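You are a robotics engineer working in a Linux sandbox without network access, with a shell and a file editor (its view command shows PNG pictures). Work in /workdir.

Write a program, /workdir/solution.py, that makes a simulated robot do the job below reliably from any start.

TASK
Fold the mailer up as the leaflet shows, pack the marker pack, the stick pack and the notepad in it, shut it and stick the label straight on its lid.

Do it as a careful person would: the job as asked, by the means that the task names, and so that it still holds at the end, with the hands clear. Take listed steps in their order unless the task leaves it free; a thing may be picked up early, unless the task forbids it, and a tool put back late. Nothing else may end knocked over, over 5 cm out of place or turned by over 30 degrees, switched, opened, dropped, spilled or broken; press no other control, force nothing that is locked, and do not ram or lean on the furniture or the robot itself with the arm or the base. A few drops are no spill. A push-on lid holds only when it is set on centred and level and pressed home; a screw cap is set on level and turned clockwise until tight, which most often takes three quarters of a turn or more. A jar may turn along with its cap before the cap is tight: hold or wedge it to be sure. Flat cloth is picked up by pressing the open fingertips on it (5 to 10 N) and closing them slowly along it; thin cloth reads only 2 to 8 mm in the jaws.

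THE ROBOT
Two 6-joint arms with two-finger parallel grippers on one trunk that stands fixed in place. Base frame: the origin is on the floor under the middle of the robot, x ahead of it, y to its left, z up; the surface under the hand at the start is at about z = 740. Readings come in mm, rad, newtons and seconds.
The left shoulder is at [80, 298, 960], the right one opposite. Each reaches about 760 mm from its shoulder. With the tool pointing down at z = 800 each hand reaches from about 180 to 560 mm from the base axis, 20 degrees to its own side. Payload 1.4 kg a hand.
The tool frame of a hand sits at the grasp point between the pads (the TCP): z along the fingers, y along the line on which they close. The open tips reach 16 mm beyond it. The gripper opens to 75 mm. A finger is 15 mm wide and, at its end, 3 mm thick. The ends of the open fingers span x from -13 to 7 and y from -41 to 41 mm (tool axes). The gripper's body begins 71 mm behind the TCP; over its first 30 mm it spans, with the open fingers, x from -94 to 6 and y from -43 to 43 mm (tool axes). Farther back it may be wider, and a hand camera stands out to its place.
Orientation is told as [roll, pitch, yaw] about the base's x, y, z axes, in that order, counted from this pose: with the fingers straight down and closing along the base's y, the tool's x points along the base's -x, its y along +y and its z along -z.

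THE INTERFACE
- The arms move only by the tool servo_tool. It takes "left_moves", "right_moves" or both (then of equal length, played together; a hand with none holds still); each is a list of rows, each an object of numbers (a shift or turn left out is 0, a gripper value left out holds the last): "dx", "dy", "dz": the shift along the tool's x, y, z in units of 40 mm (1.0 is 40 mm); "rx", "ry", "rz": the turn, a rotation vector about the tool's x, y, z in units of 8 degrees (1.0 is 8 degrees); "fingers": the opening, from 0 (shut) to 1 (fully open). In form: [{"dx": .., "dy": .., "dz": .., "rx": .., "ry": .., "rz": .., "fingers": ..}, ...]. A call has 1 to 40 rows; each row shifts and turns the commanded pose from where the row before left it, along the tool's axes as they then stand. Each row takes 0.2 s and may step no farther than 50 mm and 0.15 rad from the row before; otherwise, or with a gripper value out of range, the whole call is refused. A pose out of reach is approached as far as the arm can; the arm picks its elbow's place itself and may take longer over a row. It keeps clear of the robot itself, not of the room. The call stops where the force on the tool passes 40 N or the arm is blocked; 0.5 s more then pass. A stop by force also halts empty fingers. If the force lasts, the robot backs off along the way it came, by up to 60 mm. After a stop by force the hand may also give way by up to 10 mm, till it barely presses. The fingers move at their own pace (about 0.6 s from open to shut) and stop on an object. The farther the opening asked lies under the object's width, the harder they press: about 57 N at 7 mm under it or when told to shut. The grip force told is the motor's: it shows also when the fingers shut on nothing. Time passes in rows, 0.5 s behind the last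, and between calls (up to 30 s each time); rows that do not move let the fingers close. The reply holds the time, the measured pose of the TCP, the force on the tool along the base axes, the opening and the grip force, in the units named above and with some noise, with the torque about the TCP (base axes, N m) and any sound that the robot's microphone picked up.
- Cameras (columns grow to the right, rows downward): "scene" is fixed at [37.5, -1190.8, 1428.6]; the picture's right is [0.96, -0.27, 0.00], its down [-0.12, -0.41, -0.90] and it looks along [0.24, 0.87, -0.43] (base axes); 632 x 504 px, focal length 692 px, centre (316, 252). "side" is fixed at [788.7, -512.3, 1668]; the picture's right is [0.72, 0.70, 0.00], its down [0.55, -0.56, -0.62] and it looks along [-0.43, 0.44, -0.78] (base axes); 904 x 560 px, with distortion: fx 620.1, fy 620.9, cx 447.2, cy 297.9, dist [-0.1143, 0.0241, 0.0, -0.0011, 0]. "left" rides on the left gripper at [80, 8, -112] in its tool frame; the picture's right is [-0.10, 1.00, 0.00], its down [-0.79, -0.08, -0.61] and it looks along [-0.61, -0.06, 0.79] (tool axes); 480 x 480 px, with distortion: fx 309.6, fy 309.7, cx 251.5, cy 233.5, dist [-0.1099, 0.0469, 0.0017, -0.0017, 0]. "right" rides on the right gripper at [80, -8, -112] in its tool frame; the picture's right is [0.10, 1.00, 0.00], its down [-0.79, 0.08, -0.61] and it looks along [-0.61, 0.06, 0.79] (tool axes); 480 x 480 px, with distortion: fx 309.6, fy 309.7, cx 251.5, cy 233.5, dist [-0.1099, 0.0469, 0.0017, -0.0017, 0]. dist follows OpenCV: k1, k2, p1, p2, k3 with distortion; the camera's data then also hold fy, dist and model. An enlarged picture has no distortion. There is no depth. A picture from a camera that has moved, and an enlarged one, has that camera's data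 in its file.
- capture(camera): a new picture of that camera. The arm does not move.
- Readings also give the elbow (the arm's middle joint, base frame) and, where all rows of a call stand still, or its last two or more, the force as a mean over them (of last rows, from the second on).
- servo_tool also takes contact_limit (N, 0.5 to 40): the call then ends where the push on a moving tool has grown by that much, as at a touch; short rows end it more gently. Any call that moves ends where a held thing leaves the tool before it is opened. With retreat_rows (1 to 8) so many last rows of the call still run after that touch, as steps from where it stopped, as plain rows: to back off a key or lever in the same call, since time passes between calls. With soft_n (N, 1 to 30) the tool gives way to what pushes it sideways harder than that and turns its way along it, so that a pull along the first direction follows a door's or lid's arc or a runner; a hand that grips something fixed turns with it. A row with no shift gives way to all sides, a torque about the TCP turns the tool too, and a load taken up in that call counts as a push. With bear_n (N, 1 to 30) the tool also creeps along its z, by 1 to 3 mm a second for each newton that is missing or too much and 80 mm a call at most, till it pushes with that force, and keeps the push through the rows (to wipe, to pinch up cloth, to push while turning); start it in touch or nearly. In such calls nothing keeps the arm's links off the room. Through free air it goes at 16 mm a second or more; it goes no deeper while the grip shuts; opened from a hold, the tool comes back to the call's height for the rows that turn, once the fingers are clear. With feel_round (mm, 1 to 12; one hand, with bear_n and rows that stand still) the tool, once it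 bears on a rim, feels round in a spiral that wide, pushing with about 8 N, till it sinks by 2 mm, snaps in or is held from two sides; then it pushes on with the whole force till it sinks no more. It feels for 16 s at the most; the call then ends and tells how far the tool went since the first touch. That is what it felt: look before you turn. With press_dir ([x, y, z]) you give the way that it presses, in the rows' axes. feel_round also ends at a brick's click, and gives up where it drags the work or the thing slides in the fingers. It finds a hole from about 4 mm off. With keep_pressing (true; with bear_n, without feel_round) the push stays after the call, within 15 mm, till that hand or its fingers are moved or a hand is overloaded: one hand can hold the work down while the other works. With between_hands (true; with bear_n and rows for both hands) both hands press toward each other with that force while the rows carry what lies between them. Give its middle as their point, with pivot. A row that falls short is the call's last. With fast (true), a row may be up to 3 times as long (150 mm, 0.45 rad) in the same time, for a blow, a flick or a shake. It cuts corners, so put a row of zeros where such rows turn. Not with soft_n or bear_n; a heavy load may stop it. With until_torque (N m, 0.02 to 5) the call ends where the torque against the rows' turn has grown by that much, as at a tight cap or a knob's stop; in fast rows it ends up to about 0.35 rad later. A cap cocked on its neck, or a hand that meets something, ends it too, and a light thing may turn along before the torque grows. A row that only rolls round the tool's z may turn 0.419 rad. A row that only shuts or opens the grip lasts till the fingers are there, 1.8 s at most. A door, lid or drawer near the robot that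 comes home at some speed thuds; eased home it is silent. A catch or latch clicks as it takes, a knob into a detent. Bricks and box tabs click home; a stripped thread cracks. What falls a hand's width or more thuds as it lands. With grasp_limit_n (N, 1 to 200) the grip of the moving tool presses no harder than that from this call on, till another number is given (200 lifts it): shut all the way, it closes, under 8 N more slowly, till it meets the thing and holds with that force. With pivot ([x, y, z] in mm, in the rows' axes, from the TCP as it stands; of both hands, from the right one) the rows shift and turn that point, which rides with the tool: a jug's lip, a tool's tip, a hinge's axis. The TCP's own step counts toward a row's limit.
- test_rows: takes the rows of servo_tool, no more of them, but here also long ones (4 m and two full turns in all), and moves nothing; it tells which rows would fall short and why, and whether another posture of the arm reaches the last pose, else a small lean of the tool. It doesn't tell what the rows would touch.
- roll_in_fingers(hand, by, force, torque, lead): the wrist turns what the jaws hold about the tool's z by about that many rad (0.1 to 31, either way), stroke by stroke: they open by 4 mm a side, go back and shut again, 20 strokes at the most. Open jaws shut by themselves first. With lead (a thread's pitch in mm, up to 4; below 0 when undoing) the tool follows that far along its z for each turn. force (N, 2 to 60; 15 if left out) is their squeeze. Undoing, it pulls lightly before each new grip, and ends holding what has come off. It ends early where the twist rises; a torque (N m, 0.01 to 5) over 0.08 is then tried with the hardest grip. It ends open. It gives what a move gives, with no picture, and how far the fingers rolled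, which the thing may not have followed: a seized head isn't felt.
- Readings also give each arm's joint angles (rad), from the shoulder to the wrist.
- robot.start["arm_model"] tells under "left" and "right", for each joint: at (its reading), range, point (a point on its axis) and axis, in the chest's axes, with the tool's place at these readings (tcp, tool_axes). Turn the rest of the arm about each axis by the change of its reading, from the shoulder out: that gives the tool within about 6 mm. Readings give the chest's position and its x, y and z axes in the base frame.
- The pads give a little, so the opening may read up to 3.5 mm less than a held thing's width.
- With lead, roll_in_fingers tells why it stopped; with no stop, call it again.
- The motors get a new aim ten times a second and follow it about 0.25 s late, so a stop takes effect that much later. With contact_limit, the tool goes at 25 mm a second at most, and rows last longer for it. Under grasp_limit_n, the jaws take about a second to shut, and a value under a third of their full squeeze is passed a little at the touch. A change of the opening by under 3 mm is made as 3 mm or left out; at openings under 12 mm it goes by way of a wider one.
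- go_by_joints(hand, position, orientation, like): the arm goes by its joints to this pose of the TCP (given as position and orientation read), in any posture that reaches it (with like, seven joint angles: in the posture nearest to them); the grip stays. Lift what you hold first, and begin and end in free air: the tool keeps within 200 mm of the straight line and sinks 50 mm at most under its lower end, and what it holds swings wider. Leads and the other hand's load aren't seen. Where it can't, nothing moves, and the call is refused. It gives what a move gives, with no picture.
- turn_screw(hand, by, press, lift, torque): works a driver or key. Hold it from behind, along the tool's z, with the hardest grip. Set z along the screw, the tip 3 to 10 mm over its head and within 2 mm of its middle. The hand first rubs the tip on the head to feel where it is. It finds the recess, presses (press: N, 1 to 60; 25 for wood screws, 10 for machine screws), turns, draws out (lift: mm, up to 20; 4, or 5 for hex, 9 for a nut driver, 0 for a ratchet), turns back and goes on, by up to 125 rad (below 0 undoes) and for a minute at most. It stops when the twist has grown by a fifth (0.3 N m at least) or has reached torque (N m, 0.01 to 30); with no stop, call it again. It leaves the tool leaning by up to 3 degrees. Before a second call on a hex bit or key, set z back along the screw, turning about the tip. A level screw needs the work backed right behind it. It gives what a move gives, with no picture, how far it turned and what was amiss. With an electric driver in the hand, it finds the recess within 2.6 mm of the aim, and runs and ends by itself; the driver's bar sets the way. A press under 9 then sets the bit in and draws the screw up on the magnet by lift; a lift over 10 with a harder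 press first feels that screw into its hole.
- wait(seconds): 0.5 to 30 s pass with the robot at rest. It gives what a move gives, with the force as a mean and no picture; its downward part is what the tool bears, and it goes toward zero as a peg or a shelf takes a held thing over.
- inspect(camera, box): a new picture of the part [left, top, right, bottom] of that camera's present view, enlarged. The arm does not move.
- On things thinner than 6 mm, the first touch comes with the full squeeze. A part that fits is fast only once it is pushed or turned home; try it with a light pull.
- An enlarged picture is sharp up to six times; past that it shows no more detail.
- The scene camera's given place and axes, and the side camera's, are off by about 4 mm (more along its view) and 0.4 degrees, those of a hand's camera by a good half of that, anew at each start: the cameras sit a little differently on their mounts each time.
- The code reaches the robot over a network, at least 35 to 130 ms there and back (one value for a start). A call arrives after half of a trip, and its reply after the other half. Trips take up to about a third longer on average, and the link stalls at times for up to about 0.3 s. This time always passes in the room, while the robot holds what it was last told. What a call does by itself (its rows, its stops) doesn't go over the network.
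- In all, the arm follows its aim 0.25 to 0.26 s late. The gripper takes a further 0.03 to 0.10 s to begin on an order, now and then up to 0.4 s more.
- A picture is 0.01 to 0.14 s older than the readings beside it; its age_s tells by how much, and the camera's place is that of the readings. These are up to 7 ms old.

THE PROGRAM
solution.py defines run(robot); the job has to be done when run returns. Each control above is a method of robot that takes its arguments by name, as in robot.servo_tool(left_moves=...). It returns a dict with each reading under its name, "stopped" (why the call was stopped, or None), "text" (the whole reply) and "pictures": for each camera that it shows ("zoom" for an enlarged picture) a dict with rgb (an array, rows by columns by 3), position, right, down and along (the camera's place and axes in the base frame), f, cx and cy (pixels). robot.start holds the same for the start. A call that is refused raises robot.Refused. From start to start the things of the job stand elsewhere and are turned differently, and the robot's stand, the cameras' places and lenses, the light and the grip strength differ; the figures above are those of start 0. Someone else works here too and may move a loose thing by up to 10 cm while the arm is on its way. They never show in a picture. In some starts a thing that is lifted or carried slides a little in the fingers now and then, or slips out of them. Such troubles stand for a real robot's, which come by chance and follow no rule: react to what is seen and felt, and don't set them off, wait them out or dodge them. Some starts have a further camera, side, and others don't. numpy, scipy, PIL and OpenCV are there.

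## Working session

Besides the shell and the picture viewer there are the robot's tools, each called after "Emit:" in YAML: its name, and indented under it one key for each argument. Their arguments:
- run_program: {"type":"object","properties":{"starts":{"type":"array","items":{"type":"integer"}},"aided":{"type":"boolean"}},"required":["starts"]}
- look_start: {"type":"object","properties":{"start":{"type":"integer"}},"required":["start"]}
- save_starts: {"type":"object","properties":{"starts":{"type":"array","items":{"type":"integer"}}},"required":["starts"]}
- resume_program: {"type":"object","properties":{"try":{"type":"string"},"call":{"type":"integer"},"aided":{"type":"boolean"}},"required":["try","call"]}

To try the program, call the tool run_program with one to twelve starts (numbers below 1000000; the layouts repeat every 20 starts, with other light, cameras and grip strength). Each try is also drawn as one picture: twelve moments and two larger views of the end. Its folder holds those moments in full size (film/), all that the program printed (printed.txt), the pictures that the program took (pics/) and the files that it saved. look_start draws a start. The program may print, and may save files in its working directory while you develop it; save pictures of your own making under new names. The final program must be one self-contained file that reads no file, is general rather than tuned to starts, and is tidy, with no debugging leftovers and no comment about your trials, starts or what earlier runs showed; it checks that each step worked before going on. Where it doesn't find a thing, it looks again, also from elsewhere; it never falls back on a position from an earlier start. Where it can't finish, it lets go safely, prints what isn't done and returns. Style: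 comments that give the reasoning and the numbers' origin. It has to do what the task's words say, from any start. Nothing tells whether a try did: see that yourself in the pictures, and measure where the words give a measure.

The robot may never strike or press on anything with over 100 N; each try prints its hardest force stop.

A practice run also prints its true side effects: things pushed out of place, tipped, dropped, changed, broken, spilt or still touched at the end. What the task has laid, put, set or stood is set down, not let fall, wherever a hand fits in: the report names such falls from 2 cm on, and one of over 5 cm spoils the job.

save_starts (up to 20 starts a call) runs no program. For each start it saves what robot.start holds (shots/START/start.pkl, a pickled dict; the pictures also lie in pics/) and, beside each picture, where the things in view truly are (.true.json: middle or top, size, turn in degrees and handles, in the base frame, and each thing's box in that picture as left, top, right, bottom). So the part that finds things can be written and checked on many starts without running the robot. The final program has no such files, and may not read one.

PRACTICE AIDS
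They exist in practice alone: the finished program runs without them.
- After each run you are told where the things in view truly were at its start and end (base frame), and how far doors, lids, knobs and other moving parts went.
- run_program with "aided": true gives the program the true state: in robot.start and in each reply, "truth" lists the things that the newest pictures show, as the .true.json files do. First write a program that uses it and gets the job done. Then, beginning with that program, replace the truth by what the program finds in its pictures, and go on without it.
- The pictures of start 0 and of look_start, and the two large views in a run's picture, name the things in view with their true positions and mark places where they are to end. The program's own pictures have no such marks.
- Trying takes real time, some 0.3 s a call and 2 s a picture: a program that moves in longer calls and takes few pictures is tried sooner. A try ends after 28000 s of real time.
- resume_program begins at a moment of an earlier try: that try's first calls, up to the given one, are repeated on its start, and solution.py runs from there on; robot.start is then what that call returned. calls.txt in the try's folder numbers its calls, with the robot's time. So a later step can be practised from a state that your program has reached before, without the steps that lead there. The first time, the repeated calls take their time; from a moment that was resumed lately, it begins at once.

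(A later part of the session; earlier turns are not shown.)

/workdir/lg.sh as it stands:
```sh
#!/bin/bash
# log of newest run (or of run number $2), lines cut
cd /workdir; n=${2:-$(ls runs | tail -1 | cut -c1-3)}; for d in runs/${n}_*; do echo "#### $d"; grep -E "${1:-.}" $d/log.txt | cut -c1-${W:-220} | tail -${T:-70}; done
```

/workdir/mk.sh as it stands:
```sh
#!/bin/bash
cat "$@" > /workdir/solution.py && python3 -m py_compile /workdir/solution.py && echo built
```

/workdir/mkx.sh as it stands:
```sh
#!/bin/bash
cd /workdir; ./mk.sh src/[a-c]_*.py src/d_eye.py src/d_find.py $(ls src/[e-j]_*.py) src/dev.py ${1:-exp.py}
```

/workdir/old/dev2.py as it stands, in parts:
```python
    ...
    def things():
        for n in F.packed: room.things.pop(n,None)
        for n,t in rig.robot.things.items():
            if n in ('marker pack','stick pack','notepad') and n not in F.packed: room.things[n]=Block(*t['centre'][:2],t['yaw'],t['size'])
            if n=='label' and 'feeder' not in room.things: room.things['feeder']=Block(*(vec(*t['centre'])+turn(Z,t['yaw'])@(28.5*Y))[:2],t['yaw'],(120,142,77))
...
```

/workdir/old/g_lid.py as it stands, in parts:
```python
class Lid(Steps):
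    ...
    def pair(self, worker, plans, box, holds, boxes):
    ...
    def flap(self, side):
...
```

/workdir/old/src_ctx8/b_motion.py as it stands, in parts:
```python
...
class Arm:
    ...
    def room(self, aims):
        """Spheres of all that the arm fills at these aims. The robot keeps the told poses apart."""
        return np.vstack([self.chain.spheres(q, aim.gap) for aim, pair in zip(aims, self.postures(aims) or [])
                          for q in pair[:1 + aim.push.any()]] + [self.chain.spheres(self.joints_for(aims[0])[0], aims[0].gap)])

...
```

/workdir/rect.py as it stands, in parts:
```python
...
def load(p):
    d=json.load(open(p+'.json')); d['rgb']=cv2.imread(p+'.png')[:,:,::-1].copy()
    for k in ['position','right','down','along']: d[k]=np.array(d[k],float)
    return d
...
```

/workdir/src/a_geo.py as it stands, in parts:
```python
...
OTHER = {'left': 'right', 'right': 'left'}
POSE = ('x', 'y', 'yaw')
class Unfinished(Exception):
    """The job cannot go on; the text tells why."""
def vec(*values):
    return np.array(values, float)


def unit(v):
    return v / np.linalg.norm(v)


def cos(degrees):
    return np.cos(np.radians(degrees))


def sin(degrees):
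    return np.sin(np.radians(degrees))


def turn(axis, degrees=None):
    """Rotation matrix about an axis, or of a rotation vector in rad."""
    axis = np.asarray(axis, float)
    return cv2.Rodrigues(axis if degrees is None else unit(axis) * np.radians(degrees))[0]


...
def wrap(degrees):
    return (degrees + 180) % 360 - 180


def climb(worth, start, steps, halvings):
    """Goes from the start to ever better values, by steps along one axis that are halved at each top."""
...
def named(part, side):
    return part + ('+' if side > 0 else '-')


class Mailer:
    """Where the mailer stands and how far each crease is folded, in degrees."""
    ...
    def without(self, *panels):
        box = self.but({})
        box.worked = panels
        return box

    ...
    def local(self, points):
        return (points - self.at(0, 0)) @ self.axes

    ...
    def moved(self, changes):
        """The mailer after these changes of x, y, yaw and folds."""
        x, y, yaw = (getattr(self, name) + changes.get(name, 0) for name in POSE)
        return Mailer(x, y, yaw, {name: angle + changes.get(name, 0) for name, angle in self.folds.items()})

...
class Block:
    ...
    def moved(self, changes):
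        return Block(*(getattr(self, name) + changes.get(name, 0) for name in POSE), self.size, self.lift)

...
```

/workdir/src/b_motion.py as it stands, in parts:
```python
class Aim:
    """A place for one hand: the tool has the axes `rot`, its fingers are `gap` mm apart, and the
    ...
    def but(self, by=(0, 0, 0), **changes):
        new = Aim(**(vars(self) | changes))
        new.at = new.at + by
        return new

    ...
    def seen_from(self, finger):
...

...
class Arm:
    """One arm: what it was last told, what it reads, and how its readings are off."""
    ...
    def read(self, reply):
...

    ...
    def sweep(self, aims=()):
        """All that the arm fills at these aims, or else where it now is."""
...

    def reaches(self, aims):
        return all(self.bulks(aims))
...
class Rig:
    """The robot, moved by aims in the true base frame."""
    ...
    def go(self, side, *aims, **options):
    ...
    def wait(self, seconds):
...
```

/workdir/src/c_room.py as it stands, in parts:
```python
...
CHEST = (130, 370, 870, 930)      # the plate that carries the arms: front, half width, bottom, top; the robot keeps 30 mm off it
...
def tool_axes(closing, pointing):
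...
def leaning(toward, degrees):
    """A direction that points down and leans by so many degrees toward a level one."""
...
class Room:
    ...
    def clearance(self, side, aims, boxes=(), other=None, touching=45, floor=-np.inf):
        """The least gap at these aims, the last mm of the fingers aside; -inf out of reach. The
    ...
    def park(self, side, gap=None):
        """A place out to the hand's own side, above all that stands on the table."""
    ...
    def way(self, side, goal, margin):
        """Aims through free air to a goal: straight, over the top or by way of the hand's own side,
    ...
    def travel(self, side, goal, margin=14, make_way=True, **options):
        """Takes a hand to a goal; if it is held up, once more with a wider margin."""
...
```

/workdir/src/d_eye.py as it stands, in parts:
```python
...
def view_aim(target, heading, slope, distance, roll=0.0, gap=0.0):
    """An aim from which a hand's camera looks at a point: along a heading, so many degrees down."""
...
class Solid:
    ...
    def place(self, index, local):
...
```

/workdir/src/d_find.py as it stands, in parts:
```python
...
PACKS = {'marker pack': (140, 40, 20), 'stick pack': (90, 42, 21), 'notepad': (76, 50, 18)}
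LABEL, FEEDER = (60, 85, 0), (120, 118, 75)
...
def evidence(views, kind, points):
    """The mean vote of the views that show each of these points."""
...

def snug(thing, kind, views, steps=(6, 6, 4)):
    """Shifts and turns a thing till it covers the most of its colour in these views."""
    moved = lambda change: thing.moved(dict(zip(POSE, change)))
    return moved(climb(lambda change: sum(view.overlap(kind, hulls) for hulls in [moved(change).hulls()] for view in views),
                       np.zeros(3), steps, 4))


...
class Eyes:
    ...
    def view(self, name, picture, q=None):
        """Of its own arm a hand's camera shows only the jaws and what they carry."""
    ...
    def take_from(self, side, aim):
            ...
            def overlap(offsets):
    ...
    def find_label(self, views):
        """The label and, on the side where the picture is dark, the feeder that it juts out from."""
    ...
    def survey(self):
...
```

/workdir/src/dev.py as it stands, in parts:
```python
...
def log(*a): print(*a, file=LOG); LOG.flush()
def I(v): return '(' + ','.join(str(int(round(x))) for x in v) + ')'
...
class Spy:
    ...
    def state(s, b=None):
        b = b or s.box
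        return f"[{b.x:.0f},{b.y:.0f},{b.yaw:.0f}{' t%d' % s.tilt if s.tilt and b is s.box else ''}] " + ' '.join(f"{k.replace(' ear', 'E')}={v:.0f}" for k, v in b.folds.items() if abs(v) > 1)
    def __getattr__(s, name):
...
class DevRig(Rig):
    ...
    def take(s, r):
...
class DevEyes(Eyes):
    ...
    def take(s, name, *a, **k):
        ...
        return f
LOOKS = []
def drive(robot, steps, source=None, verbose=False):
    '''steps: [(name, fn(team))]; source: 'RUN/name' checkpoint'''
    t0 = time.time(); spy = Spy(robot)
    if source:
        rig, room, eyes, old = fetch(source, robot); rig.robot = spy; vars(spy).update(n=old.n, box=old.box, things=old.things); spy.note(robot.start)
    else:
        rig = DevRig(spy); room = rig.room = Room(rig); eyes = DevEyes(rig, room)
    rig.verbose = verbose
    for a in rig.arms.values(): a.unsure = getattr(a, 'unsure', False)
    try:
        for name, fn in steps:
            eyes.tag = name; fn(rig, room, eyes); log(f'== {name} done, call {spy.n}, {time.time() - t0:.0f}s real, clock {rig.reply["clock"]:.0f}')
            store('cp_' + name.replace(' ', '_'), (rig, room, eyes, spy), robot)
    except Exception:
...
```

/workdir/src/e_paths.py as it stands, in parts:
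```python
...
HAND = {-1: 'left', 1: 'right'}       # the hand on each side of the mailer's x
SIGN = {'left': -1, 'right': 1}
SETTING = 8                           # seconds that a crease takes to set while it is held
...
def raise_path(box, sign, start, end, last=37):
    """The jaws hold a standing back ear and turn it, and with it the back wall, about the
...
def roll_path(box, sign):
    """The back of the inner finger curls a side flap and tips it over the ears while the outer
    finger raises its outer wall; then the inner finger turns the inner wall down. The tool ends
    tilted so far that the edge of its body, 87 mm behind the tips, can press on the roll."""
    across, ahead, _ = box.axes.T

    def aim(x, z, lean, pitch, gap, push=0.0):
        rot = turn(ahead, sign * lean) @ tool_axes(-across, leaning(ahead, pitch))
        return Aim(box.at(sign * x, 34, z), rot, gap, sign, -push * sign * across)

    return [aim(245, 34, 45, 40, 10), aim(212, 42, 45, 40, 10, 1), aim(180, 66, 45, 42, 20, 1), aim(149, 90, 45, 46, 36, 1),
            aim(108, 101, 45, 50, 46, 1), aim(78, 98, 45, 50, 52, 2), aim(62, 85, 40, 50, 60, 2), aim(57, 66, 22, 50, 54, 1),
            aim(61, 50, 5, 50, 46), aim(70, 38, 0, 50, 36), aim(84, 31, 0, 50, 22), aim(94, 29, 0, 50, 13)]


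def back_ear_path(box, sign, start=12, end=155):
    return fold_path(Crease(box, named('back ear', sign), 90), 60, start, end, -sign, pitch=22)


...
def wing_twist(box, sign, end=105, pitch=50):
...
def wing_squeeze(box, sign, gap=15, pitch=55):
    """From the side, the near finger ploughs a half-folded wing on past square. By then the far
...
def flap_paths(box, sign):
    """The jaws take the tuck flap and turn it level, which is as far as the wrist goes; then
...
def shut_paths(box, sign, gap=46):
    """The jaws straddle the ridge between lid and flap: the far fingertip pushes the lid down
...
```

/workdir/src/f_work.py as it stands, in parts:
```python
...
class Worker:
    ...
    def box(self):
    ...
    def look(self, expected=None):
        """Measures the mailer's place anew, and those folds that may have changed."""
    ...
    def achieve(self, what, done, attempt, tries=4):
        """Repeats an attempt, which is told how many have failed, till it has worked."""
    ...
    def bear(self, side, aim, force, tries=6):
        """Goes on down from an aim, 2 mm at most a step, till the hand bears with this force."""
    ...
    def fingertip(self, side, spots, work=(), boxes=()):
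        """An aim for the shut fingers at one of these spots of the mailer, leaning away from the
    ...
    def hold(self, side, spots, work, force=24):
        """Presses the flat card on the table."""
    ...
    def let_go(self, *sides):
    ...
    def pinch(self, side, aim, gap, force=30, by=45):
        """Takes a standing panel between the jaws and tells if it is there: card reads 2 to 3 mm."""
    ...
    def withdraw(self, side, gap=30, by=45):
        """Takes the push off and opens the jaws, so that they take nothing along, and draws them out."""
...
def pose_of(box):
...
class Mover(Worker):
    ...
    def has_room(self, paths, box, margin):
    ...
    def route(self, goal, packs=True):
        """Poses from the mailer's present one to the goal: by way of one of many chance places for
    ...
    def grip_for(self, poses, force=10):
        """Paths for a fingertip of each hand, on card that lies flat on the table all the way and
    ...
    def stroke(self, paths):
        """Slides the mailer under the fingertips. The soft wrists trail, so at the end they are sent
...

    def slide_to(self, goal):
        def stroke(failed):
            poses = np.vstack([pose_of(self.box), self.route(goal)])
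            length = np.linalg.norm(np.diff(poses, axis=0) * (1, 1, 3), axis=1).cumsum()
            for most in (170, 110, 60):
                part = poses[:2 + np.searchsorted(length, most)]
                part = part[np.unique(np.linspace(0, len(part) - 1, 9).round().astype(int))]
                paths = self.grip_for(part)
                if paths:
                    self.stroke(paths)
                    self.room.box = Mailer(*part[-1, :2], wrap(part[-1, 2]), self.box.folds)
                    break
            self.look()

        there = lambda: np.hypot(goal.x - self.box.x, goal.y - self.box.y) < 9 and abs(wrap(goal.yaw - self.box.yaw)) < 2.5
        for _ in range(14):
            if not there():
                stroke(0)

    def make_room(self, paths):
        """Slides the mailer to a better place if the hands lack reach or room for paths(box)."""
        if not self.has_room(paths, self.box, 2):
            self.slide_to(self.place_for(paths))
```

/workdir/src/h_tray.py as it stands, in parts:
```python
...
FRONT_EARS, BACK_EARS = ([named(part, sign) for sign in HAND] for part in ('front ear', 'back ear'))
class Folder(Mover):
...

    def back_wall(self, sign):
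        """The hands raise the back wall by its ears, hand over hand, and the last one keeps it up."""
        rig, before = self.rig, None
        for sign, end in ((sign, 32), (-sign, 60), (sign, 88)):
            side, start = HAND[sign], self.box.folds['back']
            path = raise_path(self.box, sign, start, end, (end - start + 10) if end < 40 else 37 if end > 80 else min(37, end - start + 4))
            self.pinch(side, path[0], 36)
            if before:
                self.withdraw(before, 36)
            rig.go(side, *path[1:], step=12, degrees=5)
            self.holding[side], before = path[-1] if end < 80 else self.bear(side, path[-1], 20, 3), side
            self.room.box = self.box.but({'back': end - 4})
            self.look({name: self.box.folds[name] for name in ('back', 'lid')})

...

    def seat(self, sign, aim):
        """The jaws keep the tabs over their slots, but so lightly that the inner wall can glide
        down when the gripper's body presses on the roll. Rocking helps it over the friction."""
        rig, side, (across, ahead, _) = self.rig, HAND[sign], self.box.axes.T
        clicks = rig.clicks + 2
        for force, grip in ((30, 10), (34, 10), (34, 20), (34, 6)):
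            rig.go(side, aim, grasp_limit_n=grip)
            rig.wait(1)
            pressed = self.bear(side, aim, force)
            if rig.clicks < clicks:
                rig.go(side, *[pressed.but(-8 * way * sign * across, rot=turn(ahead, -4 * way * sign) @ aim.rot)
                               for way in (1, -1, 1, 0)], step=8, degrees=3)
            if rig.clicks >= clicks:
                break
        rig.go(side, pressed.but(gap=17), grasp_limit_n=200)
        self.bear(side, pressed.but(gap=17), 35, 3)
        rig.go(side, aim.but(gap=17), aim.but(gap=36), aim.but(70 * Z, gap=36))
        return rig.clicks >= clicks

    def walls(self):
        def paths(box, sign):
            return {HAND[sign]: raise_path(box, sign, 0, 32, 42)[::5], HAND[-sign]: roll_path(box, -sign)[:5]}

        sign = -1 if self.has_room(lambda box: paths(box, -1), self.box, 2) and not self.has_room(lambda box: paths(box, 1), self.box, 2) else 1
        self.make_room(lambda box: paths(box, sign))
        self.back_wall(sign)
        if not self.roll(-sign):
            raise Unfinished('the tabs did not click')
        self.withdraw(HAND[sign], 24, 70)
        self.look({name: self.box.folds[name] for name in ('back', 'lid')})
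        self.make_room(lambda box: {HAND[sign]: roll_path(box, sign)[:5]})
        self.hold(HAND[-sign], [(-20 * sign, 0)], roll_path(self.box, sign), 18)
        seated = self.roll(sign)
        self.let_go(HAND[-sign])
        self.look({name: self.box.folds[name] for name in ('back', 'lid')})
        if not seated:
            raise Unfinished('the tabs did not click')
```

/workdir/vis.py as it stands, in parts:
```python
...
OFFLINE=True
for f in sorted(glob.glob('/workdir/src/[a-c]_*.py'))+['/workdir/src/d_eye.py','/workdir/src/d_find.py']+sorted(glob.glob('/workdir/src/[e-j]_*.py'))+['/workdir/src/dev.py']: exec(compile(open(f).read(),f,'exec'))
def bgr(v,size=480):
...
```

Emit:
resume_program:
  try: "087_start9"
  call: 325
  aided: true

```text
start 9: the program ran to its end; ended at 522 s after 40 calls; force stops 0; side effects: none; picture: runs/088_start9/film.png
truly, at the start (base frame, mm): mailer middle [457.0, -36.0, 741.0], turned 125.0 degrees; marker pack middle [607.0, 297.0, 750.0], turned 131.0 degrees; mailer inside top [454.0, -38.0, 743.0], turned 125.0 degrees; stick pack middle [335.0, 258.0, 750.0], turned -106.0 degrees; notepad middle [605.0, 156.0, 749.0], turned 139.0 degrees; label middle [458.0, -408.0, 815.0], turned -78.0 degrees; mailer lid middle [300.0, -145.0, 741.0], turned to 0.0 degrees (shut 90.0, open 0.0); mailer back wall middle [378.0, -91.0, 741.0], turned to -0.0 degrees (shut 90.0, open 0.0); mailer right lid wing middle [233.0, -51.0, 741.0], turned to 0.0 degrees (shut 90.0, open 0.0); mailer right back ear middle [305.0, 15.0, 741.0], turned to 0.0 degrees (shut 90.0, open 0.0); mailer right inner wall middle [339.0, 134.0, 741.0], turned to 0.0 degrees (shut 90.0, open 0.0); mailer tuck flap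 middle [225.0, -198.0, 741.0], turned to -0.0 degrees (shut 90.0, open 0.0); mailer left lid wing middle [366.0, -242.0, 741.0], turned to 0.0 degrees (shut 90.0, open 0.0); mailer right wall top middle [359.0, 105.0, 741.0], turned to 0.0 degrees (shut 90.0, open 0.0); mailer left back ear middle [453.0, -196.0, 741.0], turned to 0.0 degrees (shut 90.0, open 0.0); mailer right outer wall middle [379.0, 76.0, 741.0], turned to 0.0 degrees (shut 90.0, open 0.0)
truly, at the end (base frame, mm): mailer middle [374.0, 14.0, 742.0], turned -101.0 degrees; marker pack middle [607.0, 297.0, 750.0], turned 131.0 degrees; mailer inside top [378.0, 13.0, 743.0], turned -101.0 degrees; stick pack middle [373.0, 388.0, 750.0], turned -90.0 degrees; notepad middle [455.0, 356.0, 749.0], turned 149.0 degrees; label middle [458.0, -408.0, 815.0], turned -78.0 degrees; mailer right wall top middle [342.0, -154.0, 742.0], turned to -0.1 degrees (shut 90.0, open 0.0); mailer right inner wall middle [335.0, -189.0, 742.0], turned to 0.2 degrees (shut 90.0, open 0.0); mailer left outer wall middle [401.0, 148.0, 742.0], turned to -0.0 degrees (shut 90.0, open 0.0); mailer right outer wall middle [348.0, -119.0, 742.0], turned to 0.0 degrees (shut 90.0, open 0.0); mailer left wall top middle [407.0, 183.0, 742.0], turned to 0.1 degrees (shut 90.0, open 0.0); mailer left front ear middle [306.0, 159.0, 742.0], turned to 0.0 degrees (shut 90.0, open 0.0); mailer left inner wall middle [414.0, 218.0, 742.0], turned to 0.3 degrees (shut 90.0, open 0.0); mailer right front ear middle [256.0, -94.0, 742.0], turned to 0.1 degrees (shut 90.0, open 0.0); mailer right back ear middle [443.0, -130.0, 742.0], turned to 0.0 degrees (shut 90.0, open 0.0); mailer left back ear middle [493.0, 122.0, 742.0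], turned to 0.0 degrees (shut 90.0, open 0.0)
truly, parts that move: mailer lid turns from 90 (shut) to 0 (open) degrees: 0 at the start, 0 to 0 on the way, -0 at the end; mailer back wall turns from 90 (shut) to 0 (open) degrees: -0 at the start, -0.1 to -0 on the way, -0 at the end; mailer right lid wing turns from 90 (shut) to 0 (open) degrees: 0 at the start, 0 to 0.1 on the way, 0.1 at the end; mailer right back ear turns from 90 (shut) to 0 (open) degrees: 0 at the start, 0 to 0.2 on the way, 0 at the end; mailer right inner wall turns from 90 (shut) to 0 (open) degrees: 0 at the start, 0 to 0.2 on the way, 0.2 at the end; mailer tuck flap turns from 90 (shut) to 0 (open) degrees: -0 at the start, -0 to 0.1 on the way, 0.1 at the end; mailer left lid wing turns from 90 (shut) to 0 (open) degrees: 0 at the start, 0 to 0.1 on the way, 0.1 at the end; mailer right wall top turns from 90 (shut) to 0 (open) degrees: 0 at the start, -0.2 to 0.5 on the way, -0.1 at the end
```

```bash
cd /workdir && ./lg.sh 'force|got|stroke|let_go|SHORT|Err'
```

```text
#### runs/088_start9
force 10 [381,15,-99] 
  #331 stroke l(-165,-23,2) e(-10,-7,-1) F(-5,-3,12) o0 r(108,18,2) e(4,-21,-1) F(0,-7,16) o0    > at=(398,6,-94,0)
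  #332 stroke l(-159,-21,2) e(-12,-10,-2) F(-7,-4,14) o0 r(111,33,2) e(5,-22,-1) F(1,-7,14) o0    > at=(405,2,-92,0)
  #333 stroke l(-158,-21,2) e(-12,-12,-2) F(-6,-4,13) o0 r(112,37,2) e(9,-22,-1) F(2,-8,14) o0    > at=(406,1,-91,0)
  #334 let_go l(-160,-19,32) e(-3,1,0) F(0,0,-3) o0 r(113,36,31) e(1,-1,-1) F(-1,1,-2) o0    > at=(407,0,-91,0)
got (26,-15,8)
force 10 [407,0,-91] 
  #341 stroke l(-148,-32,2) e(5,2,-2) F(3,2,10) o0 r(94,-50,3) e(5,13,0) F(2,6,9) o0    > at=(388,10,-97,0)
  #342 stroke l(-153,-36,2) e(5,5,-1) F(4,3,9) o0 r(88,-65,3) e(1,13,0) F(0,7,8) o0    > at=(380,13,-99,0)
  #343 stroke l(-152,-36,3) e(6,6,-1) F(3,5,9) o0 r(89,-66,3) e(-3,11,0) F(-2,5,8) o0    > at=(380,14,-99,0)
  #344 let_go l(-151,-36,32) e(1,1,-1) F(1,-1,-2) o0 r(91,-64,34) e(2,2,1) F(0,-1,-2) o0    > 
got (-27,14,-8)
force 5 [380,14,-99] 
  #351 stroke l(-160,-22,3) e(-6,-7,-1) F(-4,-4,9) o0 r(106,24,3) e(1,-15,0) F(0,-5,8) o0    > at=(399,3,-94,0)
  #352 stroke l(-156,-21,3) e(-9,-8,-1) F(-5,-5,10) o0 r(108,36,3) e(4,-15,1) F(1,-6,10) o0    > at=(404,0,-92,0)
  #353 stroke l(-156,-21,3) e(-11,-9,-1) F(-4,-4,11) o0 r(107,35,2) e(5,-15,0) F(4,-7,9) o0    > 
  #354 let_go l(-159,-20,32) e(-3,1,0) F(0,0,-2) o0 r(107,34,31) e(0,-1,-1) F(0,1,-2) o0    > 
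got (24,-14,7)
force 18 [404,0,-92] 
  #361 stroke l(-152,-38,0) e(0,-3,-3) F(5,3,17) o0 r(162,-48,2) e(4,8,-2) F(2,8,13) o0    > at=(380,12,-100,0)
  #362 stroke l(-153,-40,0) e(-1,-3,-3) F(2,3,18) o0 r(159,-60,2) e(3,8,-1) F(2,9,12) o0    > at=(375,14,-101,0)
  #363 stroke l(-152,-38,1) e(-2,-2,-3) F(2,2,17) o0 r(159,-60,2) e(3,8,-2) F(2,8,13) o0    > 
  #364 let_go l(-151,-37,29) e(1,1,-1) F(1,0,-3) o0 r(161,-58,31) e(2,2,0) F(0,1,-2) o0    > at=(374,14,-101,0)
got (-30,14,-9)
```

```bash
cd /workdir && python3 - <<'E'
s=open('src/f_work.py').read()
a=s.index("    def slide_to("); b=s.index("    def make_room(")
s=s[:a]+'''    def slide_to(self, goal):
        """The fingertips slip as well, so the mailer follows them only part of the way."""
        share, weights = 0.75, vec(1, 1, 3)     # a degree counts as 3 mm
        for _ in range(12):
            start = pose_of(self.box)
            if np.hypot(goal.x - start[0], goal.y - start[1]) < 10 and abs(wrap(goal.yaw - start[2])) < 3:
                return
            changes = np.vstack([0 * start, self.route(goal) - start])
            length = np.linalg.norm(np.diff(changes, axis=0) * weights, axis=1).cumsum()
            for most in (150, 90, 50):
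                part = changes[np.linspace(0, min(np.searchsorted(length, most) + 1, len(length)), 7).round().astype(int)]
                paths = self.grip_for(start + part / share)
                if paths:
                    self.stroke(paths)
                    break
            else:
                return
            self.room.box = self.box.moved(dict(zip(POSE, part[-1])))
            self.look()
            meant, gone = part[-1] * weights, (pose_of(self.box) - start) * weights
            gone[2] = wrap(gone[2] / 3) * 3
            share = np.clip(share * (1 + gone @ meant / (meant @ meant)) / 2, 0.5, 1)

'''+s[b:]
open('src/f_work.py','w').write(s)
E
cat > exp.py <<'E'
W = lambda cls, name, *a: (lambda *t: getattr(cls(*t), name)(*a))
def run(robot):
    drive(robot, [('walls', W(Folder, 'walls'))], '084_start2/cp_sf+', True)
E
./mkx.sh
```

```text
built
```

Emit:
resume_program:
  try: "084_start2"
  call: 387
  aided: true

```text
start 2: the program ran to its end; ended at 906 s after 138 calls; force stops 0; side effects: none; picture: runs/089_start2/film.png
truly, at the start (base frame, mm): mailer middle [383.0, 50.0, 741.0], turned -91.0 degrees; marker pack middle [549.0, 373.0, 750.0], turned 176.0 degrees; mailer inside top [387.0, 50.0, 743.0], turned -91.0 degrees; stick pack middle [503.0, 534.0, 750.0], turned -147.0 degrees; notepad middle [352.0, 505.0, 749.0], turned 48.0 degrees; label middle [478.0, -359.0, 815.0], turned -59.0 degrees; label feeder middle [513.0, -338.0, 777.0], turned -59.0 degrees; mailer left inner wall middle [386.0, 257.0, 741.0], turned to 0.0 degrees (shut 90.0, open 0.0); mailer left front ear middle [290.0, 180.0, 741.0], turned to -0.0 degrees (shut 90.0, open 0.0); mailer left wall top middle [385.0,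 221.0, 741.0], turned to 0.0 degrees (shut 90.0, open 0.0); mailer left outer wall middle [385.0, 186.0, 741.0], turned to 0.0 degrees (shut 90.0, open 0.0); mailer right inner wall middle [380.0, -158.0, 741.0], turned to 0.0 degrees (shut 90.0, open 0.0); mailer right wall top middle [380.0, -122.0, 741.0], turned to 0.0 degrees (shut 90.0, open 0.0); mailer left back ear middle [480.0, 177.0, 741.0], turned to 0.0 degrees (shut 90.0, open 0.0); mailer front wall middle [287.0, 51.0, 741.0], turned to 0.0 degrees (shut 90.0, open 0.0); mailer right outer wall middle [381.0, -86.0, 741.0], turned to 0.0 degrees (shut 90.0, open 0.0)
truly, at the end (base frame, mm): mailer middle [370.0, 24.0, 741.0], turned -99.0 degrees; marker pack middle [549.0, 373.0, 750.0], turned 176.0 degrees; mailer inside top [374.0, 24.0, 743.0], turned -99.0 degrees; stick pack middle [503.0, 534.0, 750.0], turned -147.0 degrees; notepad middle [352.0, 505.0, 749.0], turned 48.0 degrees; label middle [478.0, -359.0, 815.0], turned -59.0 degrees; mailer tuck flap middle [443.0, 13.0, 960.0], turned to -0.0 degrees (shut 90.0, open 0.0); mailer right lid wing middle [422.0, -101.0, 870.0], turned to -1.2 degrees (shut 90.0, open 0.0); mailer left lid wing middle [455.0, 129.0, 870.0], turned to 1.0 degrees (shut 90.0, open 0.0); mailer lid middle [438.0, 14.0, 869.0], turned to -0.8 degrees (shut 90.0, open 0.0); mailer left wall top middle [385.0, 123.0, 807.0], turned to 88.3 degrees (shut 90.0, open 0.0); mailer right inner wall middle [344.0, -147.0, 796.0], turned to 60.2 degrees (shut 90.0, open 0.0); mailer left front ear middle [349.0, 128.0, 773.0], turned to 89.6 degrees (shut 90.0, open 0.0); mailer left inner wall middle [384.0, 119.0, 775.0], turned to 91.1 degrees (shut 90.0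, open 0.0); mailer left outer wall middle [385.0, 127.0, 774.0], turned to 89.6 degrees (shut 90.0, open 0.0); mailer right back ear middle [391.0, -78.0, 774.0], turned to 94.2 degrees (shut 90.0, open 0.0)
truly, parts that move: mailer left inner wall turns from 90 (shut) to 0 (open) degrees: 0 at the start, 0 to 130 on the way, 91.1 at the end; mailer left front ear turns from 90 (shut) to 0 (open) degrees: -0 at the start, -52.5 to 156.4 on the way, 89.6 at the end; mailer left wall top turns from 90 (shut) to 0 (open) degrees: 0 at the start, 0 to 88.9 on the way, 88.3 at the end; mailer left outer wall turns from 90 (shut) to 0 (open) degrees: 0 at the start, 0 to 90.5 on the way, 89.6 at the end; mailer right inner wall turns from 90 (shut) to 0 (open) degrees: 0 at the start, 0 to 119.5 on the way, 60.2 at the end; mailer right wall top turns from 90 (shut) to 0 (open) degrees: 0 at the start, -0.1 to 20.6 on the way, 8.9 at the end; mailer left back ear turns from 90 (shut) to 0 (open) degrees: 0 at the start, 0 to 162.7 on the way, 89.6 at the end; mailer front wall turns from 90 (shut) to 0 (open) degrees: 0 at the start, 0 to 153.2 on the way, 88.8 at the end
```

```bash
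cd /workdir && T=200 W=170 ./lg.sh 'roll|look|SHORT|STOP|press|click' | grep -v travel | sed -n '3,48p'
```

```text
 #409 look 3 [372,36,-95] front=90 back=53 frontE+=90 backE+=90 outer+=20 top+=8 inner+=37 frontE-=91 backE-=90 outer-=24 top-=4 inner-=39
 #424 look 3 [376,35,-96] front=90 back=87 frontE+=90 backE+=90 outer+=20 top+=8 inner+=36 frontE-=91 backE-=90 outer-=24 top-=4 inner-=39
  #426 roll l(-62,36,90) e(0,2,5) F(-3,-2,4) o60    > at=(378,35,-96,0) backE+=89 outer-=90 top-=11 inner-=63
  #427 roll l(-72,39,39) e(-2,5,1) F(-1,-1,3) o34    > at=(378,34,-96,0) backE-=91 top-=12 inner-=130
  #428 STOP: stopped in row 3 (left hand): the held thing left the tool; the commanded pose is now the measured o
  #429 STOP: stopped in row 1 (left hand): the held thing left the tool; the commanded pose is now the measured o
  #431 roll l(-93,41,35) e(1,7,6) F(1,2,-2) o12    > 
  #432 roll l(-100,40,34) e(1,6,5) F(0,3,0) o8    > at=(379,34,-96,0) top-=56 inner-=123
  #448 bear l(-103,19,11) e(-3,-15,-14) F(-1,-4,30) o10   heard: click, click > top-=80 inner-=100
 #465 look 4 [378,31,-91] front=90 back=88 lid=-2 frontE+=90 backE+=92 outer+=20 top+=8 inner+=36 frontE-=90 backE-=90 outer-=90 top-=89 inner-=91
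  #467 press l(-19,-4,3) e(1,-4,3) F(-6,-4,19) o0    > at=(379,30,-91,0) lid=-1
  #468 press l(-21,-5,2) e(-1,-5,-1) F(-2,0,17) o0    > at=(380,29,-91,0)
  #469 press l(-21,-5,1) e(-1,-5,-1) F(-4,-1,23) o0    > 
  #471 roll r(58,36,95) e(-4,2,10) F(2,-1,2) o60    > frontE+=96 backE+=96 outer+=28 inner+=120
  #472 roll r(72,33,38) e(2,-1,0) F(4,-2,1) o36    > frontE+=94 backE+=94 outer+=19 top+=9 inner+=61
  #473 roll r(93,34,29) e(-1,0,0) F(-1,1,2) o13    > 
  #474 roll r(101,35,29) e(0,1,0) F(3,-3,5) o2    > backE+=90
 #525 look 4 [370,24,-99] front=89 back=88 frontE+=94 backE+=94 outer+=18 top+=9 inner+=60 wing+=-1 frontE-=90 backE-=90 outer-=90 top-=88 inner-=91
UNFINISHED the tabs did not click
```

```bash
cd /workdir && python3 - <<'E'
s=open('src/e_paths.py').read()
a=s.index("    return [aim(245, 34, 45, 40, 10)"); b=s.index("def back_ear_path")
s=s[:a]+"""    return [aim(235, 30, 45, 40, 8), aim(190, 30, 45, 40, 8, 1), aim(167, 47, 45, 42, 10, 1), aim(141, 68, 45, 46, 16, 1.5),
            aim(113, 82, 45, 50, 32, 2), aim(94, 91, 45, 50, 45, 2), aim(76, 95, 45, 50, 54, 2), aim(62, 84, 40, 50, 60, 2),
            aim(57, 66, 22, 50, 54, 1), aim(61, 50, 5, 50, 46), aim(70, 38, 0, 50, 36), aim(84, 31, 0, 50, 22), aim(94, 29, 0, 50, 13)]


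"""+s[b:]
s=s.replace('''    """The back of the inner finger curls a side flap and tips it over the ears while the outer
    finger raises its outer wall; then the inner finger turns the inner wall down. The tool ends
    tilted so far that the edge of its body, 87 mm behind the tips, can press on the roll."""''','''    """The fingertips raise a side flap's outer wall; any higher, they would only curl the flap. The
    outer finger keeps that wall up while the inner one turns the inner wall down over the ears. The
    tool ends tilted so far that the edge of its body, 87 mm behind the tips, can press on the roll."""''')
open('src/e_paths.py','w').write(s)
s=open('src/h_tray.py').read()
a=s.index("    def back_wall("); b=s.index("    def seat(")
s=s[:a]+'''    def back_wall(self, side):
        """The hands raise the back wall by its ears, hand over hand. Gives the one that keeps it up."""
        for _ in range(8):
            start = self.box.folds['back']
            end = 32 if start < 15 else 60 if start < 42 else 88
            path = raise_path(self.box, SIGN[side], start, end, {32: 42 - start, 60: min(37, 64 - start), 88: 37}[end])
            if self.pinch(side, path[0], 36):
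                if OTHER[side] in self.holding:
                    self.withdraw(OTHER[side], 36)
                self.rig.go(side, *path[1:], step=12, degrees=5)
                self.holding[side] = path[-1] if end < 88 else self.bear(side, path[-1], 20, 3)
                self.room.box = self.box.but({'back': {32: 25, 60: 51, 88: 87}[end]})
            else:
                self.withdraw(side, 36)
            self.look({name: self.box.folds[name] for name in ('back', *BACK_EARS)})
            if side in self.holding:
                if self.box.folds['back'] > 81:
                    return side
                side = OTHER[side]
        raise Unfinished('could not raise the back wall')

    def roll(self, sign):
        """Tells whether both tabs clicked. A roll reads 8 to 12 mm in the jaws, an ear alone 3."""
        rig, side, path = self.rig, HAND[sign], roll_path(self.box, sign)
        self.room.travel(side, path[0].but(15 * Z))
        rig.go(side, *path[:5], step=15, grasp_limit_n=200)
        rig.wait(2)
        rig.go(side, *path[5:8], step=12)
        rig.go(side, *path[8:11], step=10, degrees=5)
        rig.go(side, *path[11:], step=8)
        aim = path[-1].seen_from(0).but(gap=-10, lever=-87 * path[-1].rot[:, 2])
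        rig.go(side, aim, grasp_limit_n=40)
        rig.wait(1)
        seated = rig.arms[side].gap > 4.5 and self.seat(sign, aim)
        rig.go(side, aim.but(gap=17), aim.but(gap=36), aim.but(70 * Z, gap=36), grasp_limit_n=200)
        return seated

'''+s[b:]
s=s.replace("""        rig.go(side, aim.but(gap=17), aim.but(gap=36), aim.but(70 * Z, gap=36))
        return rig.clicks""","""        return rig.clicks""")
a=s.index("    def walls(")
s=s[:a]+'''    def side_wall(self, sign):
        names = [named(part, sign) for part in ('outer', 'top', 'inner')]

        def attempt(failed):
            if HAND[-sign] not in self.holding:
                self.make_room(lambda box: {HAND[sign]: roll_path(box, sign)[:5]})
                self.hold(HAND[-sign], [(-20 * sign, 0)], roll_path(self.box, sign), 18)
            self.look(dict(zip(names, (90, 90, 90) if self.roll(sign) else (45, 20, 65))))

        self.achieve('roll a side wall in', lambda: self.box.folds[names[0]] > 80 and sum(self.box.folds[name] for name in names) > 255, attempt)

    def walls(self):
        """The back wall is held up till the first side wall has locked it."""
        def paths(sign):
            return lambda box: {HAND[sign]: raise_path(box, sign, 0, 32, 42)[::5], HAND[-sign]: roll_path(box, -sign)[:5]}

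        sign = next((sign for sign in (1, -1) if self.has_room(paths(sign), self.box, 2)), 1 if self.box.y < 40 else -1)
        self.make_room(paths(sign))
        holder = self.back_wall(HAND[sign])
        self.side_wall(-SIGN[holder])
        self.withdraw(holder, 24, 70)
        self.look({'back': 88, 'front': 90})
        self.side_wall(SIGN[holder])
        self.let_go(OTHER[holder])
        self.room.box = self.box.but(dict.fromkeys(['front', 'back', *FRONT_EARS, *BACK_EARS], 90))
        self.look({'lid': 0})
'''
open('src/h_tray.py','w').write(s)
s=open('src/d_find.py').read()
s=s.replace('''def snug(thing, kind, views, steps=(6, 6, 4)):
    """Shifts and turns a thing till it covers the most of its colour in these views."""
    moved = lambda change: thing.moved(dict(zip(POSE, change)))
    return moved(climb(lambda change: sum(view.overlap(kind, hulls) for hulls in [moved(change).hulls()] for view in views),
                       np.zeros(3), steps, 4))''','''def snug(thing, kind, views, **steps):
    """Moves a thing, at first by these steps, till it covers the most of its colour in the views."""
    steps = steps or dict(x=6, y=6, yaw=4)
    moved = lambda change: thing.moved(dict(zip(steps, change)))
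    return moved(climb(lambda change: sum(view.overlap(kind, hulls) for hulls in [moved(change).hulls()] for view in views),
                       np.zeros(len(steps)), list(steps.values()), 4))''')
open('src/d_find.py','w').write(s)
E
cat > src/i_lid.py <<'E'


# ------------------------------------------------------------ shutting the lid

class Closer(Mover):
    def clamp(self, worker, plans, box):
        """The idle hand reaches in over its own side, pinches the front wall and presses the tray
        on the table, so that it leaves the most room for one of the worker's plans."""
        side, (across, ahead, _), found = OTHER[worker], self.box.axes.T, []
        holds = [[Aim(self.box.at(SIGN[side] * x, -64.5, 47), tool_axes(finger * ahead, leaning(-SIGN[side] * across, pitch)), 26)]
                 for x, pitch in ((62, 35), (46, 48), (28, 60)) for finger in (1, -1)]
        boxes = [self.box.but({'lid': lid}).without('front') for lid in (0, 12)]
        for plan in plans:
            own = self.room.clearance(worker, plan, [box])
            (hold,), room = self.room.best(side, holds, boxes, self.rig.arms[worker].sweep(plan))
            found.append((max(min(own, room) + 0.1 * min(own, 30), -1000), hold.but(gap=-10)))
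        aim = max(found, key=lambda pair: pair[0])[1]
        if self.pinch(side, aim, 26, 40):
            self.holding[side] = self.bear(side, aim, 12, 3)
        else:
            self.withdraw(side, 26)
        self.look({'lid': self.box.folds['lid']})
        return side in self.holding

    def beside_holder(self, side, plans, box, count=None):
        """The plan whose first aims have the most room."""
        other = self.rig.arms[OTHER[side]].sweep([self.holding[OTHER[side]]])
        return max(plans, key=lambda plan: (self.rig.arms[side].reaches(plan), self.room.clearance(side, plan[:count], [box], other)))

    def wing(self, sign):
        rig, side, name = self.rig, HAND[sign], named('wing', sign)
        paths = lambda box: wing_twist(box, sign) + wing_squeeze(box, sign)[:-1]

        def attempt(failed):
            self.make_room(lambda box: {side: paths(box)})
            if not self.clamp(side, [paths(self.box)], self.box.without(name)):
                return
            if self.box.folds[name] < 40:
                path = wing_twist(self.box, sign)
                if self.pinch(side, path[0], 36, 30):
                    rig.go(side, *path[1:], step=20)
                    rig.wait(4)
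                    rig.go(side, *path[-2:-5:-1], step=20)
                self.withdraw(side)
                self.look({name: 52, 'lid': self.box.folds['lid']})
            if self.box.folds[name] >= 40:
                path = wing_squeeze(self.box, sign, max(15 - 3 * failed, 10))
                self.room.travel(side, path[0])
                for aim in path[1:]:
                    rig.go(side, aim, step=12)
                rig.wait(SETTING)
                rig.go(side, *[aim.but(push=0 * Z) for aim in path[-2:-5:-1] + [path[-4].but(-70 * path[0].rot[:, 2])]], step=20)
                self.room.box = self.box.but({name: 88})
            self.withdraw(OTHER[side], 26)
            self.look({own: self.box.folds[own] for own in (name, 'lid')})

        self.achieve('fold a wing of the lid in', lambda: self.box.folds[name] > 81, attempt)

    def tuck_in(self):
        rig, side = self.rig, 'right' if self.box.y > 15 else 'left'
        sign, folds = SIGN[side], lambda: self.box.folds

        def fold_flap():
            path = self.beside_holder(side, flap_paths(self.box, sign), self.box)
            if self.pinch(side, path[1], 46, 40):
                rig.go(side, *path[2:7], step=12, degrees=5)
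                rig.wait(2)
                rig.go(side, *path[7:10], step=12)
                rig.wait(4)
                rig.go(side, path[10], step=12)
            self.withdraw(side, 46, 45)
            self.look({'flap': 65, 'lid': 2})

        def shut():
            path = self.beside_holder(side, shut_paths(self.box, sign), self.box.without('flap', 'lid'), 4)
            self.room.travel(side, path[0])
            for aim in path[1:4]:
                rig.go(side, aim, step=12)
            self.withdraw(OTHER[side], 26, 70)
            for aim in path[4:-1]:
                rig.go(side, aim, step=12)
            rig.go(side, path[-1], step=8)
            self.bear(side, path[-1], 15, 4)
            rig.wait(SETTING)
            rig.go(side, path[-1].but(10 * Z, push=0 * Z), path[-1].but(90 * Z, push=0 * Z), step=15)
            self.look({'lid': 90, 'flap': 90})

        def attempt(failed):
            if self.clamp(side, flap_paths(self.box, sign), self.box):
                if folds()['flap'] < 45:
                    fold_flap()
                if folds()['flap'] >= 45:
                    shut()
                else:
                    self.withdraw(OTHER[side], 26)

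        self.achieve('shut the lid', lambda: folds()['lid'] > 86, attempt, 1)
E
cat > src/j_label.py <<'E'


# ------------------------------------------------------------------ the label

LID = 66.0                  # height of the shut lid's top
LABEL_PLACE = 20.0          # the label's middle along the mailer's x, as the leaflet shows it
FREE_END = 71.0             # what is left of the label beyond the jaws


class Sheet:
    """The label in the jaws. Its frame lies in the gripped end, where that leaves the jaws; the
    rest droops."""

    def __init__(self, origin, axes, droop=7.0):
        self.origin, self.axes, self.droop = origin, axes, droop

    def moved(self, changes):
        x, y, yaw, droop = (changes.get(name, 0) for name in (*POSE, 'droop'))
        return Sheet(self.origin + self.axes @ vec(x, y, 0), self.axes @ turn(Z, yaw), self.droop + droop)

    def hulls(self):
        ends = self.axes @ turn(X, -self.droop) @ Y * FREE_END, self.axes @ Y * (FREE_END - LABEL[1])
        return [np.array([self.origin + x * self.axes[:, 0] + y for x in (-30, 30) for y in (0 * Z, end)]) for end in ends]

    def takes(self, aim, to):
        """Where an aim that holds this sheet has to go to bring it to another's place."""
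        rot = to.axes @ self.axes.T
        return aim.but(at=to.origin + rot @ (aim.at - self.origin), rot=rot @ aim.rot)


def laying(box, way):
    """Places of the label: over the lid, then on an arc about its far end, which touches and sticks first."""
    axes = box.axes @ turn(Z, 90 - 90 * way) @ turn(X, -30)
    at = lambda angle, rise=0: Sheet(box.at(LABEL_PLACE, way * (LABEL[1] / 2 - (FREE_END - 1) * cos(angle)), LID + rise + FREE_END * sin(angle)), axes)
    return [at(37, 25), *[at(angle) for angle in (37, 28, 19, 10, 1)]]


class Labeller(Mover):
    side = 'right'

    def plans(self, box):
        """Ways to take the label's end that juts out from the feeder, and to lay it: (sheet as gripped,
        grip, way round, aims). The label bends only about its short axis, so the pads stay parallel to that."""
        label = self.eyes.label
        for way, swing, tilt, finger in itertools.product((1, -1), (0, 25, -25, 50, -50, 75, -75), (20, 32, 8), (1, -1)):
            sheet = Sheet(label.at(0, LABEL[1] / 2 - FREE_END, FEEDER[2]), label.axes @ turn(X, -tilt))
            grip = Aim(sheet.origin + sheet.axes @ vec(14 * sin(swing), -7 * abs(sin(swing)), 0),
                       tool_axes(finger * sheet.axes[:, 2], sheet.axes @ vec(-sin(swing), cos(swing), 0)), 22)
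            lays = [sheet.takes(grip, place).but(gap=14) for place in laying(box, way)]
            yield sheet, grip, way, [grip.but(-35 * grip.rot[:, 2]), grip, grip.but(70 * Z - 30 * label.axes[:, 1]),
                                     lays[0], lays[-1].but(8 * Z), lays[-1].but(-35 * lays[-1].rot[:, 2] * (1, 1, 0) + 8 * Z)]

    def best_plan(self, box):
        best = -np.inf, None
        for plan in self.plans(box):
            room = self.room.clearance(self.side, plan[3], [box], floor=best[0])
            if room > best[0] + 2:
                best = room, plan
            if room > 8:
                break
        return best

    def settle(self, aim):
        """Goes to an aim, and on by what the hand reads to be short of it."""
        arm, told = self.rig.arms[self.side], aim
        for _ in range(2):
            self.rig.go(self.side, told, step=8)
            self.rig.wait(0.5)
            told = told.but(np.clip(aim.at - arm.here().at, -6, 6))
        self.rig.go(self.side, told, step=8)
        return told

    def views_of(self, target, side, places):
        views = []
        for heading, slope in places:
            aim = view_aim(target, -SIGN[side] * heading, slope, 290)
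            if self.room.clearance(side, [aim], [self.box], self.rig.arms[OTHER[side]].sweep(), 0) > 15 and len(views) < 2:
                views.append(self.eyes.take_from(side, aim))
        return views + [self.eyes.take(name, target, 130) for name in self.eyes.fixed]

    def pick(self):
        """Takes the label off the feeder. Gives the sheet and the grip as they were there, and the way round."""
        rig, room, eyes, side = self.rig, self.room, self.eyes, self.side
        room.travel(OTHER[side], room.park(OTHER[side]))
        if not eyes.find_label(self.views_of(eyes.label.at(0, 0, FEEDER[2]), side, ((0, 75), (-40, 65), (40, 65), (0, 55), (-30, 48), (70, 65)))):
            raise Unfinished('the label is out of sight')
        gap, plan = self.best_plan(self.box)
        if plan is None:
            raise Unfinished('the label is out of reach')
        sheet, grip, way, aims = plan
        room.travel(side, aims[0], margin=10)
        back = -eyes.label.axes[:, 1]
        for _ in range(3):      # jaws that stay apart have caught the feeder's lip
            held = self.settle(grip).but(gap=-10)
            rig.go(side, held, grasp_limit_n=200)
            rig.wait(1)
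            if rig.arms[side].gap < 1.5:
                break
            rig.go(side, held.but(gap=22))
            grip = grip.but(3 * back)
        rig.go(side, held.but(10 * Z + 5 * back), step=5, carrying=True)
        rig.go(side, held.but(30 * Z + 20 * back), held.but(70 * Z + 30 * back), step=8, carrying=True)
        return sheet, grip.but(gap=-10), way

    def in_hand(self, sheet, grip):
        """The label as the pictures show it in the jaws, and the hand's place for that; None if it isn't there."""
        self.rig.wait(1)
        here = self.rig.arms[self.side].here().but(gap=-10)
        rot = here.rot @ grip.rot.T
        sheet = Sheet(here.at + rot @ (sheet.origin - grip.at), rot @ sheet.axes)
        views = self.views_of(sheet.hulls()[0].mean(0), OTHER[self.side], itertools.product((-90, -60, -110, -30), (72, 55)))
        sheet = snug(sheet, 'label', views, x=4, y=4, yaw=5, droop=6)
        corners = sheet.hulls()[0]
        shares = np.linspace(0.1, 0.9, 9)
        inside = corners[0] + shares[:, None, None] * (corners[1] - corners[0]) + shares[:, None] * (corners[2] - corners[0])
        return (sheet, here) if evidence(views, 'label', inside).mean() > -0.2 else None

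    def stick(self):
        rig, room, side, other = self.rig, self.room, self.side, OTHER[self.side]
        arm = rig.arms[side]
        if self.best_plan(self.box)[0] < 0:
            self.slide_to(Mailer(max(410, room.edge + 85), 0, -90, self.box.folds))
        for _ in range(3):
            sheet, grip, way = self.pick()
            arm.load = np.array([[*(corner - grip.tcp) @ grip.rot, 12] for corner in sheet.hulls()[0]])
            room.travel(side, sheet.takes(grip, laying(self.box, way)[0]), step=25, carrying=True)
            arm.load, self.holding[side] = arm.load[:0], arm.aim
            self.look()
            seen = self.in_hand(sheet, grip)
            if seen:
                break
            del self.holding[side]
        else:
            raise Unfinished('could not take the label')
        sheet, grip = seen
        path = [sheet.takes(grip, place) for place in laying(self.box, way)]
        press = self.fingertip(other, [(LABEL_PLACE, 6 * way, LID)], path[-1:])
        room.travel(other, room.park(other, 0))
        lead = self.settle(path[0]).at - path[0].at
        rig.go(side, *[aim.but(lead) for aim in path[1:]], step=6, carrying=True)
        # The jaws would drag the mailer along by the label's glue, so the other hand presses on it first.
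        self.holding[side] = arm.aim
        room.travel(other, press.but(30 * Z))
        self.press({other: press}, 12)
        aim, back = arm.aim.but(gap=0).seen_from(-int(np.sign(grip.rot[2, 1]))).but(2 * Z, gap=14), -unit(arm.aim.rot[:, 2] * (1, 1, 0))
        rig.go(side, aim, step=8)
        rig.go(side, *[aim.but(far * back + far / 10 * Z) for far in (8, 16, 30, 45)], step=6)
        del self.holding[side]
        self.let_go(other)
        room.travel(other, room.park(other))
        self.look()
        self.smooth()

    def smooth(self):
        """Presses the label down all along, with the open fingertips."""
        side, rot = self.side, tool_axes(-self.box.axes[:, 0], -Z)
        for y in (32, 0, -32):
            aim = Aim(self.box.at(LABEL_PLACE, y, LID), rot, 36)
            self.room.travel(side, aim.but(20 * Z))
            self.press({side: aim}, 12)
            self.rig.wait(1)
            self.let_go(side)
E
python3 - <<'E'
s=open('/workdir/src/dev.py').read()
s=s.replace("LOOKS = []\n","""LOOKS = []
def W(cls, name, *a): return lambda *t: getattr(cls(*t), name)(*a)
def finish(rig, room, eyes):
    for side in OTHER: room.travel(side, room.park(side))
    for n in eyes.fixed: eyes.take(n, room.box.at(0, 0, 60), 170)
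    spy = rig.robot; t = spy.things['label']; log('LABEL', I(spy.box.local(vec(*t['centre']))), 'turn', wrap(t['yaw'] - spy.box.yaw), 'tilt', t['tilt'], t['foot_top_z'], spy.state())
STEPS = [('survey', lambda rig, room, eyes: eyes.survey()), ('lay', W(Packer, 'lay_out')), ('front', W(Folder, 'front_wall')),
         ('fe-', W(Folder, 'front_ear', -1)), ('fe+', W(Folder, 'front_ear', 1)), ('be-', W(Folder, 'back_ear', -1)), ('be+', W(Folder, 'back_ear', 1)),
         ('sf-', W(Folder, 'side_flap', -1)), ('sf+', W(Folder, 'side_flap', 1)), ('walls', W(Folder, 'walls')),
         *[(n.split()[0], W(Packer, 'pack', n)) for n in PACKS], ('w-', W(Closer, 'wing', -1)), ('w+', W(Closer, 'wing', 1)),
         ('shut', W(Closer, 'tuck_in')), ('label', W(Labeller, 'stick')), ('end', finish)]
def after(name, last=None):
    names = [n for n, _ in STEPS]; return STEPS[names.index(name) + 1:last and names.index(last) + 1]
""")
s=s.replace("""' '.join(f"{k.replace(' ear', 'E')}={v:.0f}" for k, v in b.folds.items() if abs(v) > 1)""","""' '.join(f"{k.replace(' ear', 'E')}={v:.0f}" for k, v in b.folds.items() if abs(v) > 1 and (abs(v - 90) > 4 or k in ('lid', 'flap', 'wing+', 'wing-') or b.folds['inner+'] + b.folds['inner-'] < 120))""")
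open('/workdir/src/dev.py','w').write(s)
E
cat > exp.py <<'E'
def run(robot):
    drive(robot, after('sf+'), '084_start2/cp_sf+', True)
E
./mkx.sh
```

```text
built
```

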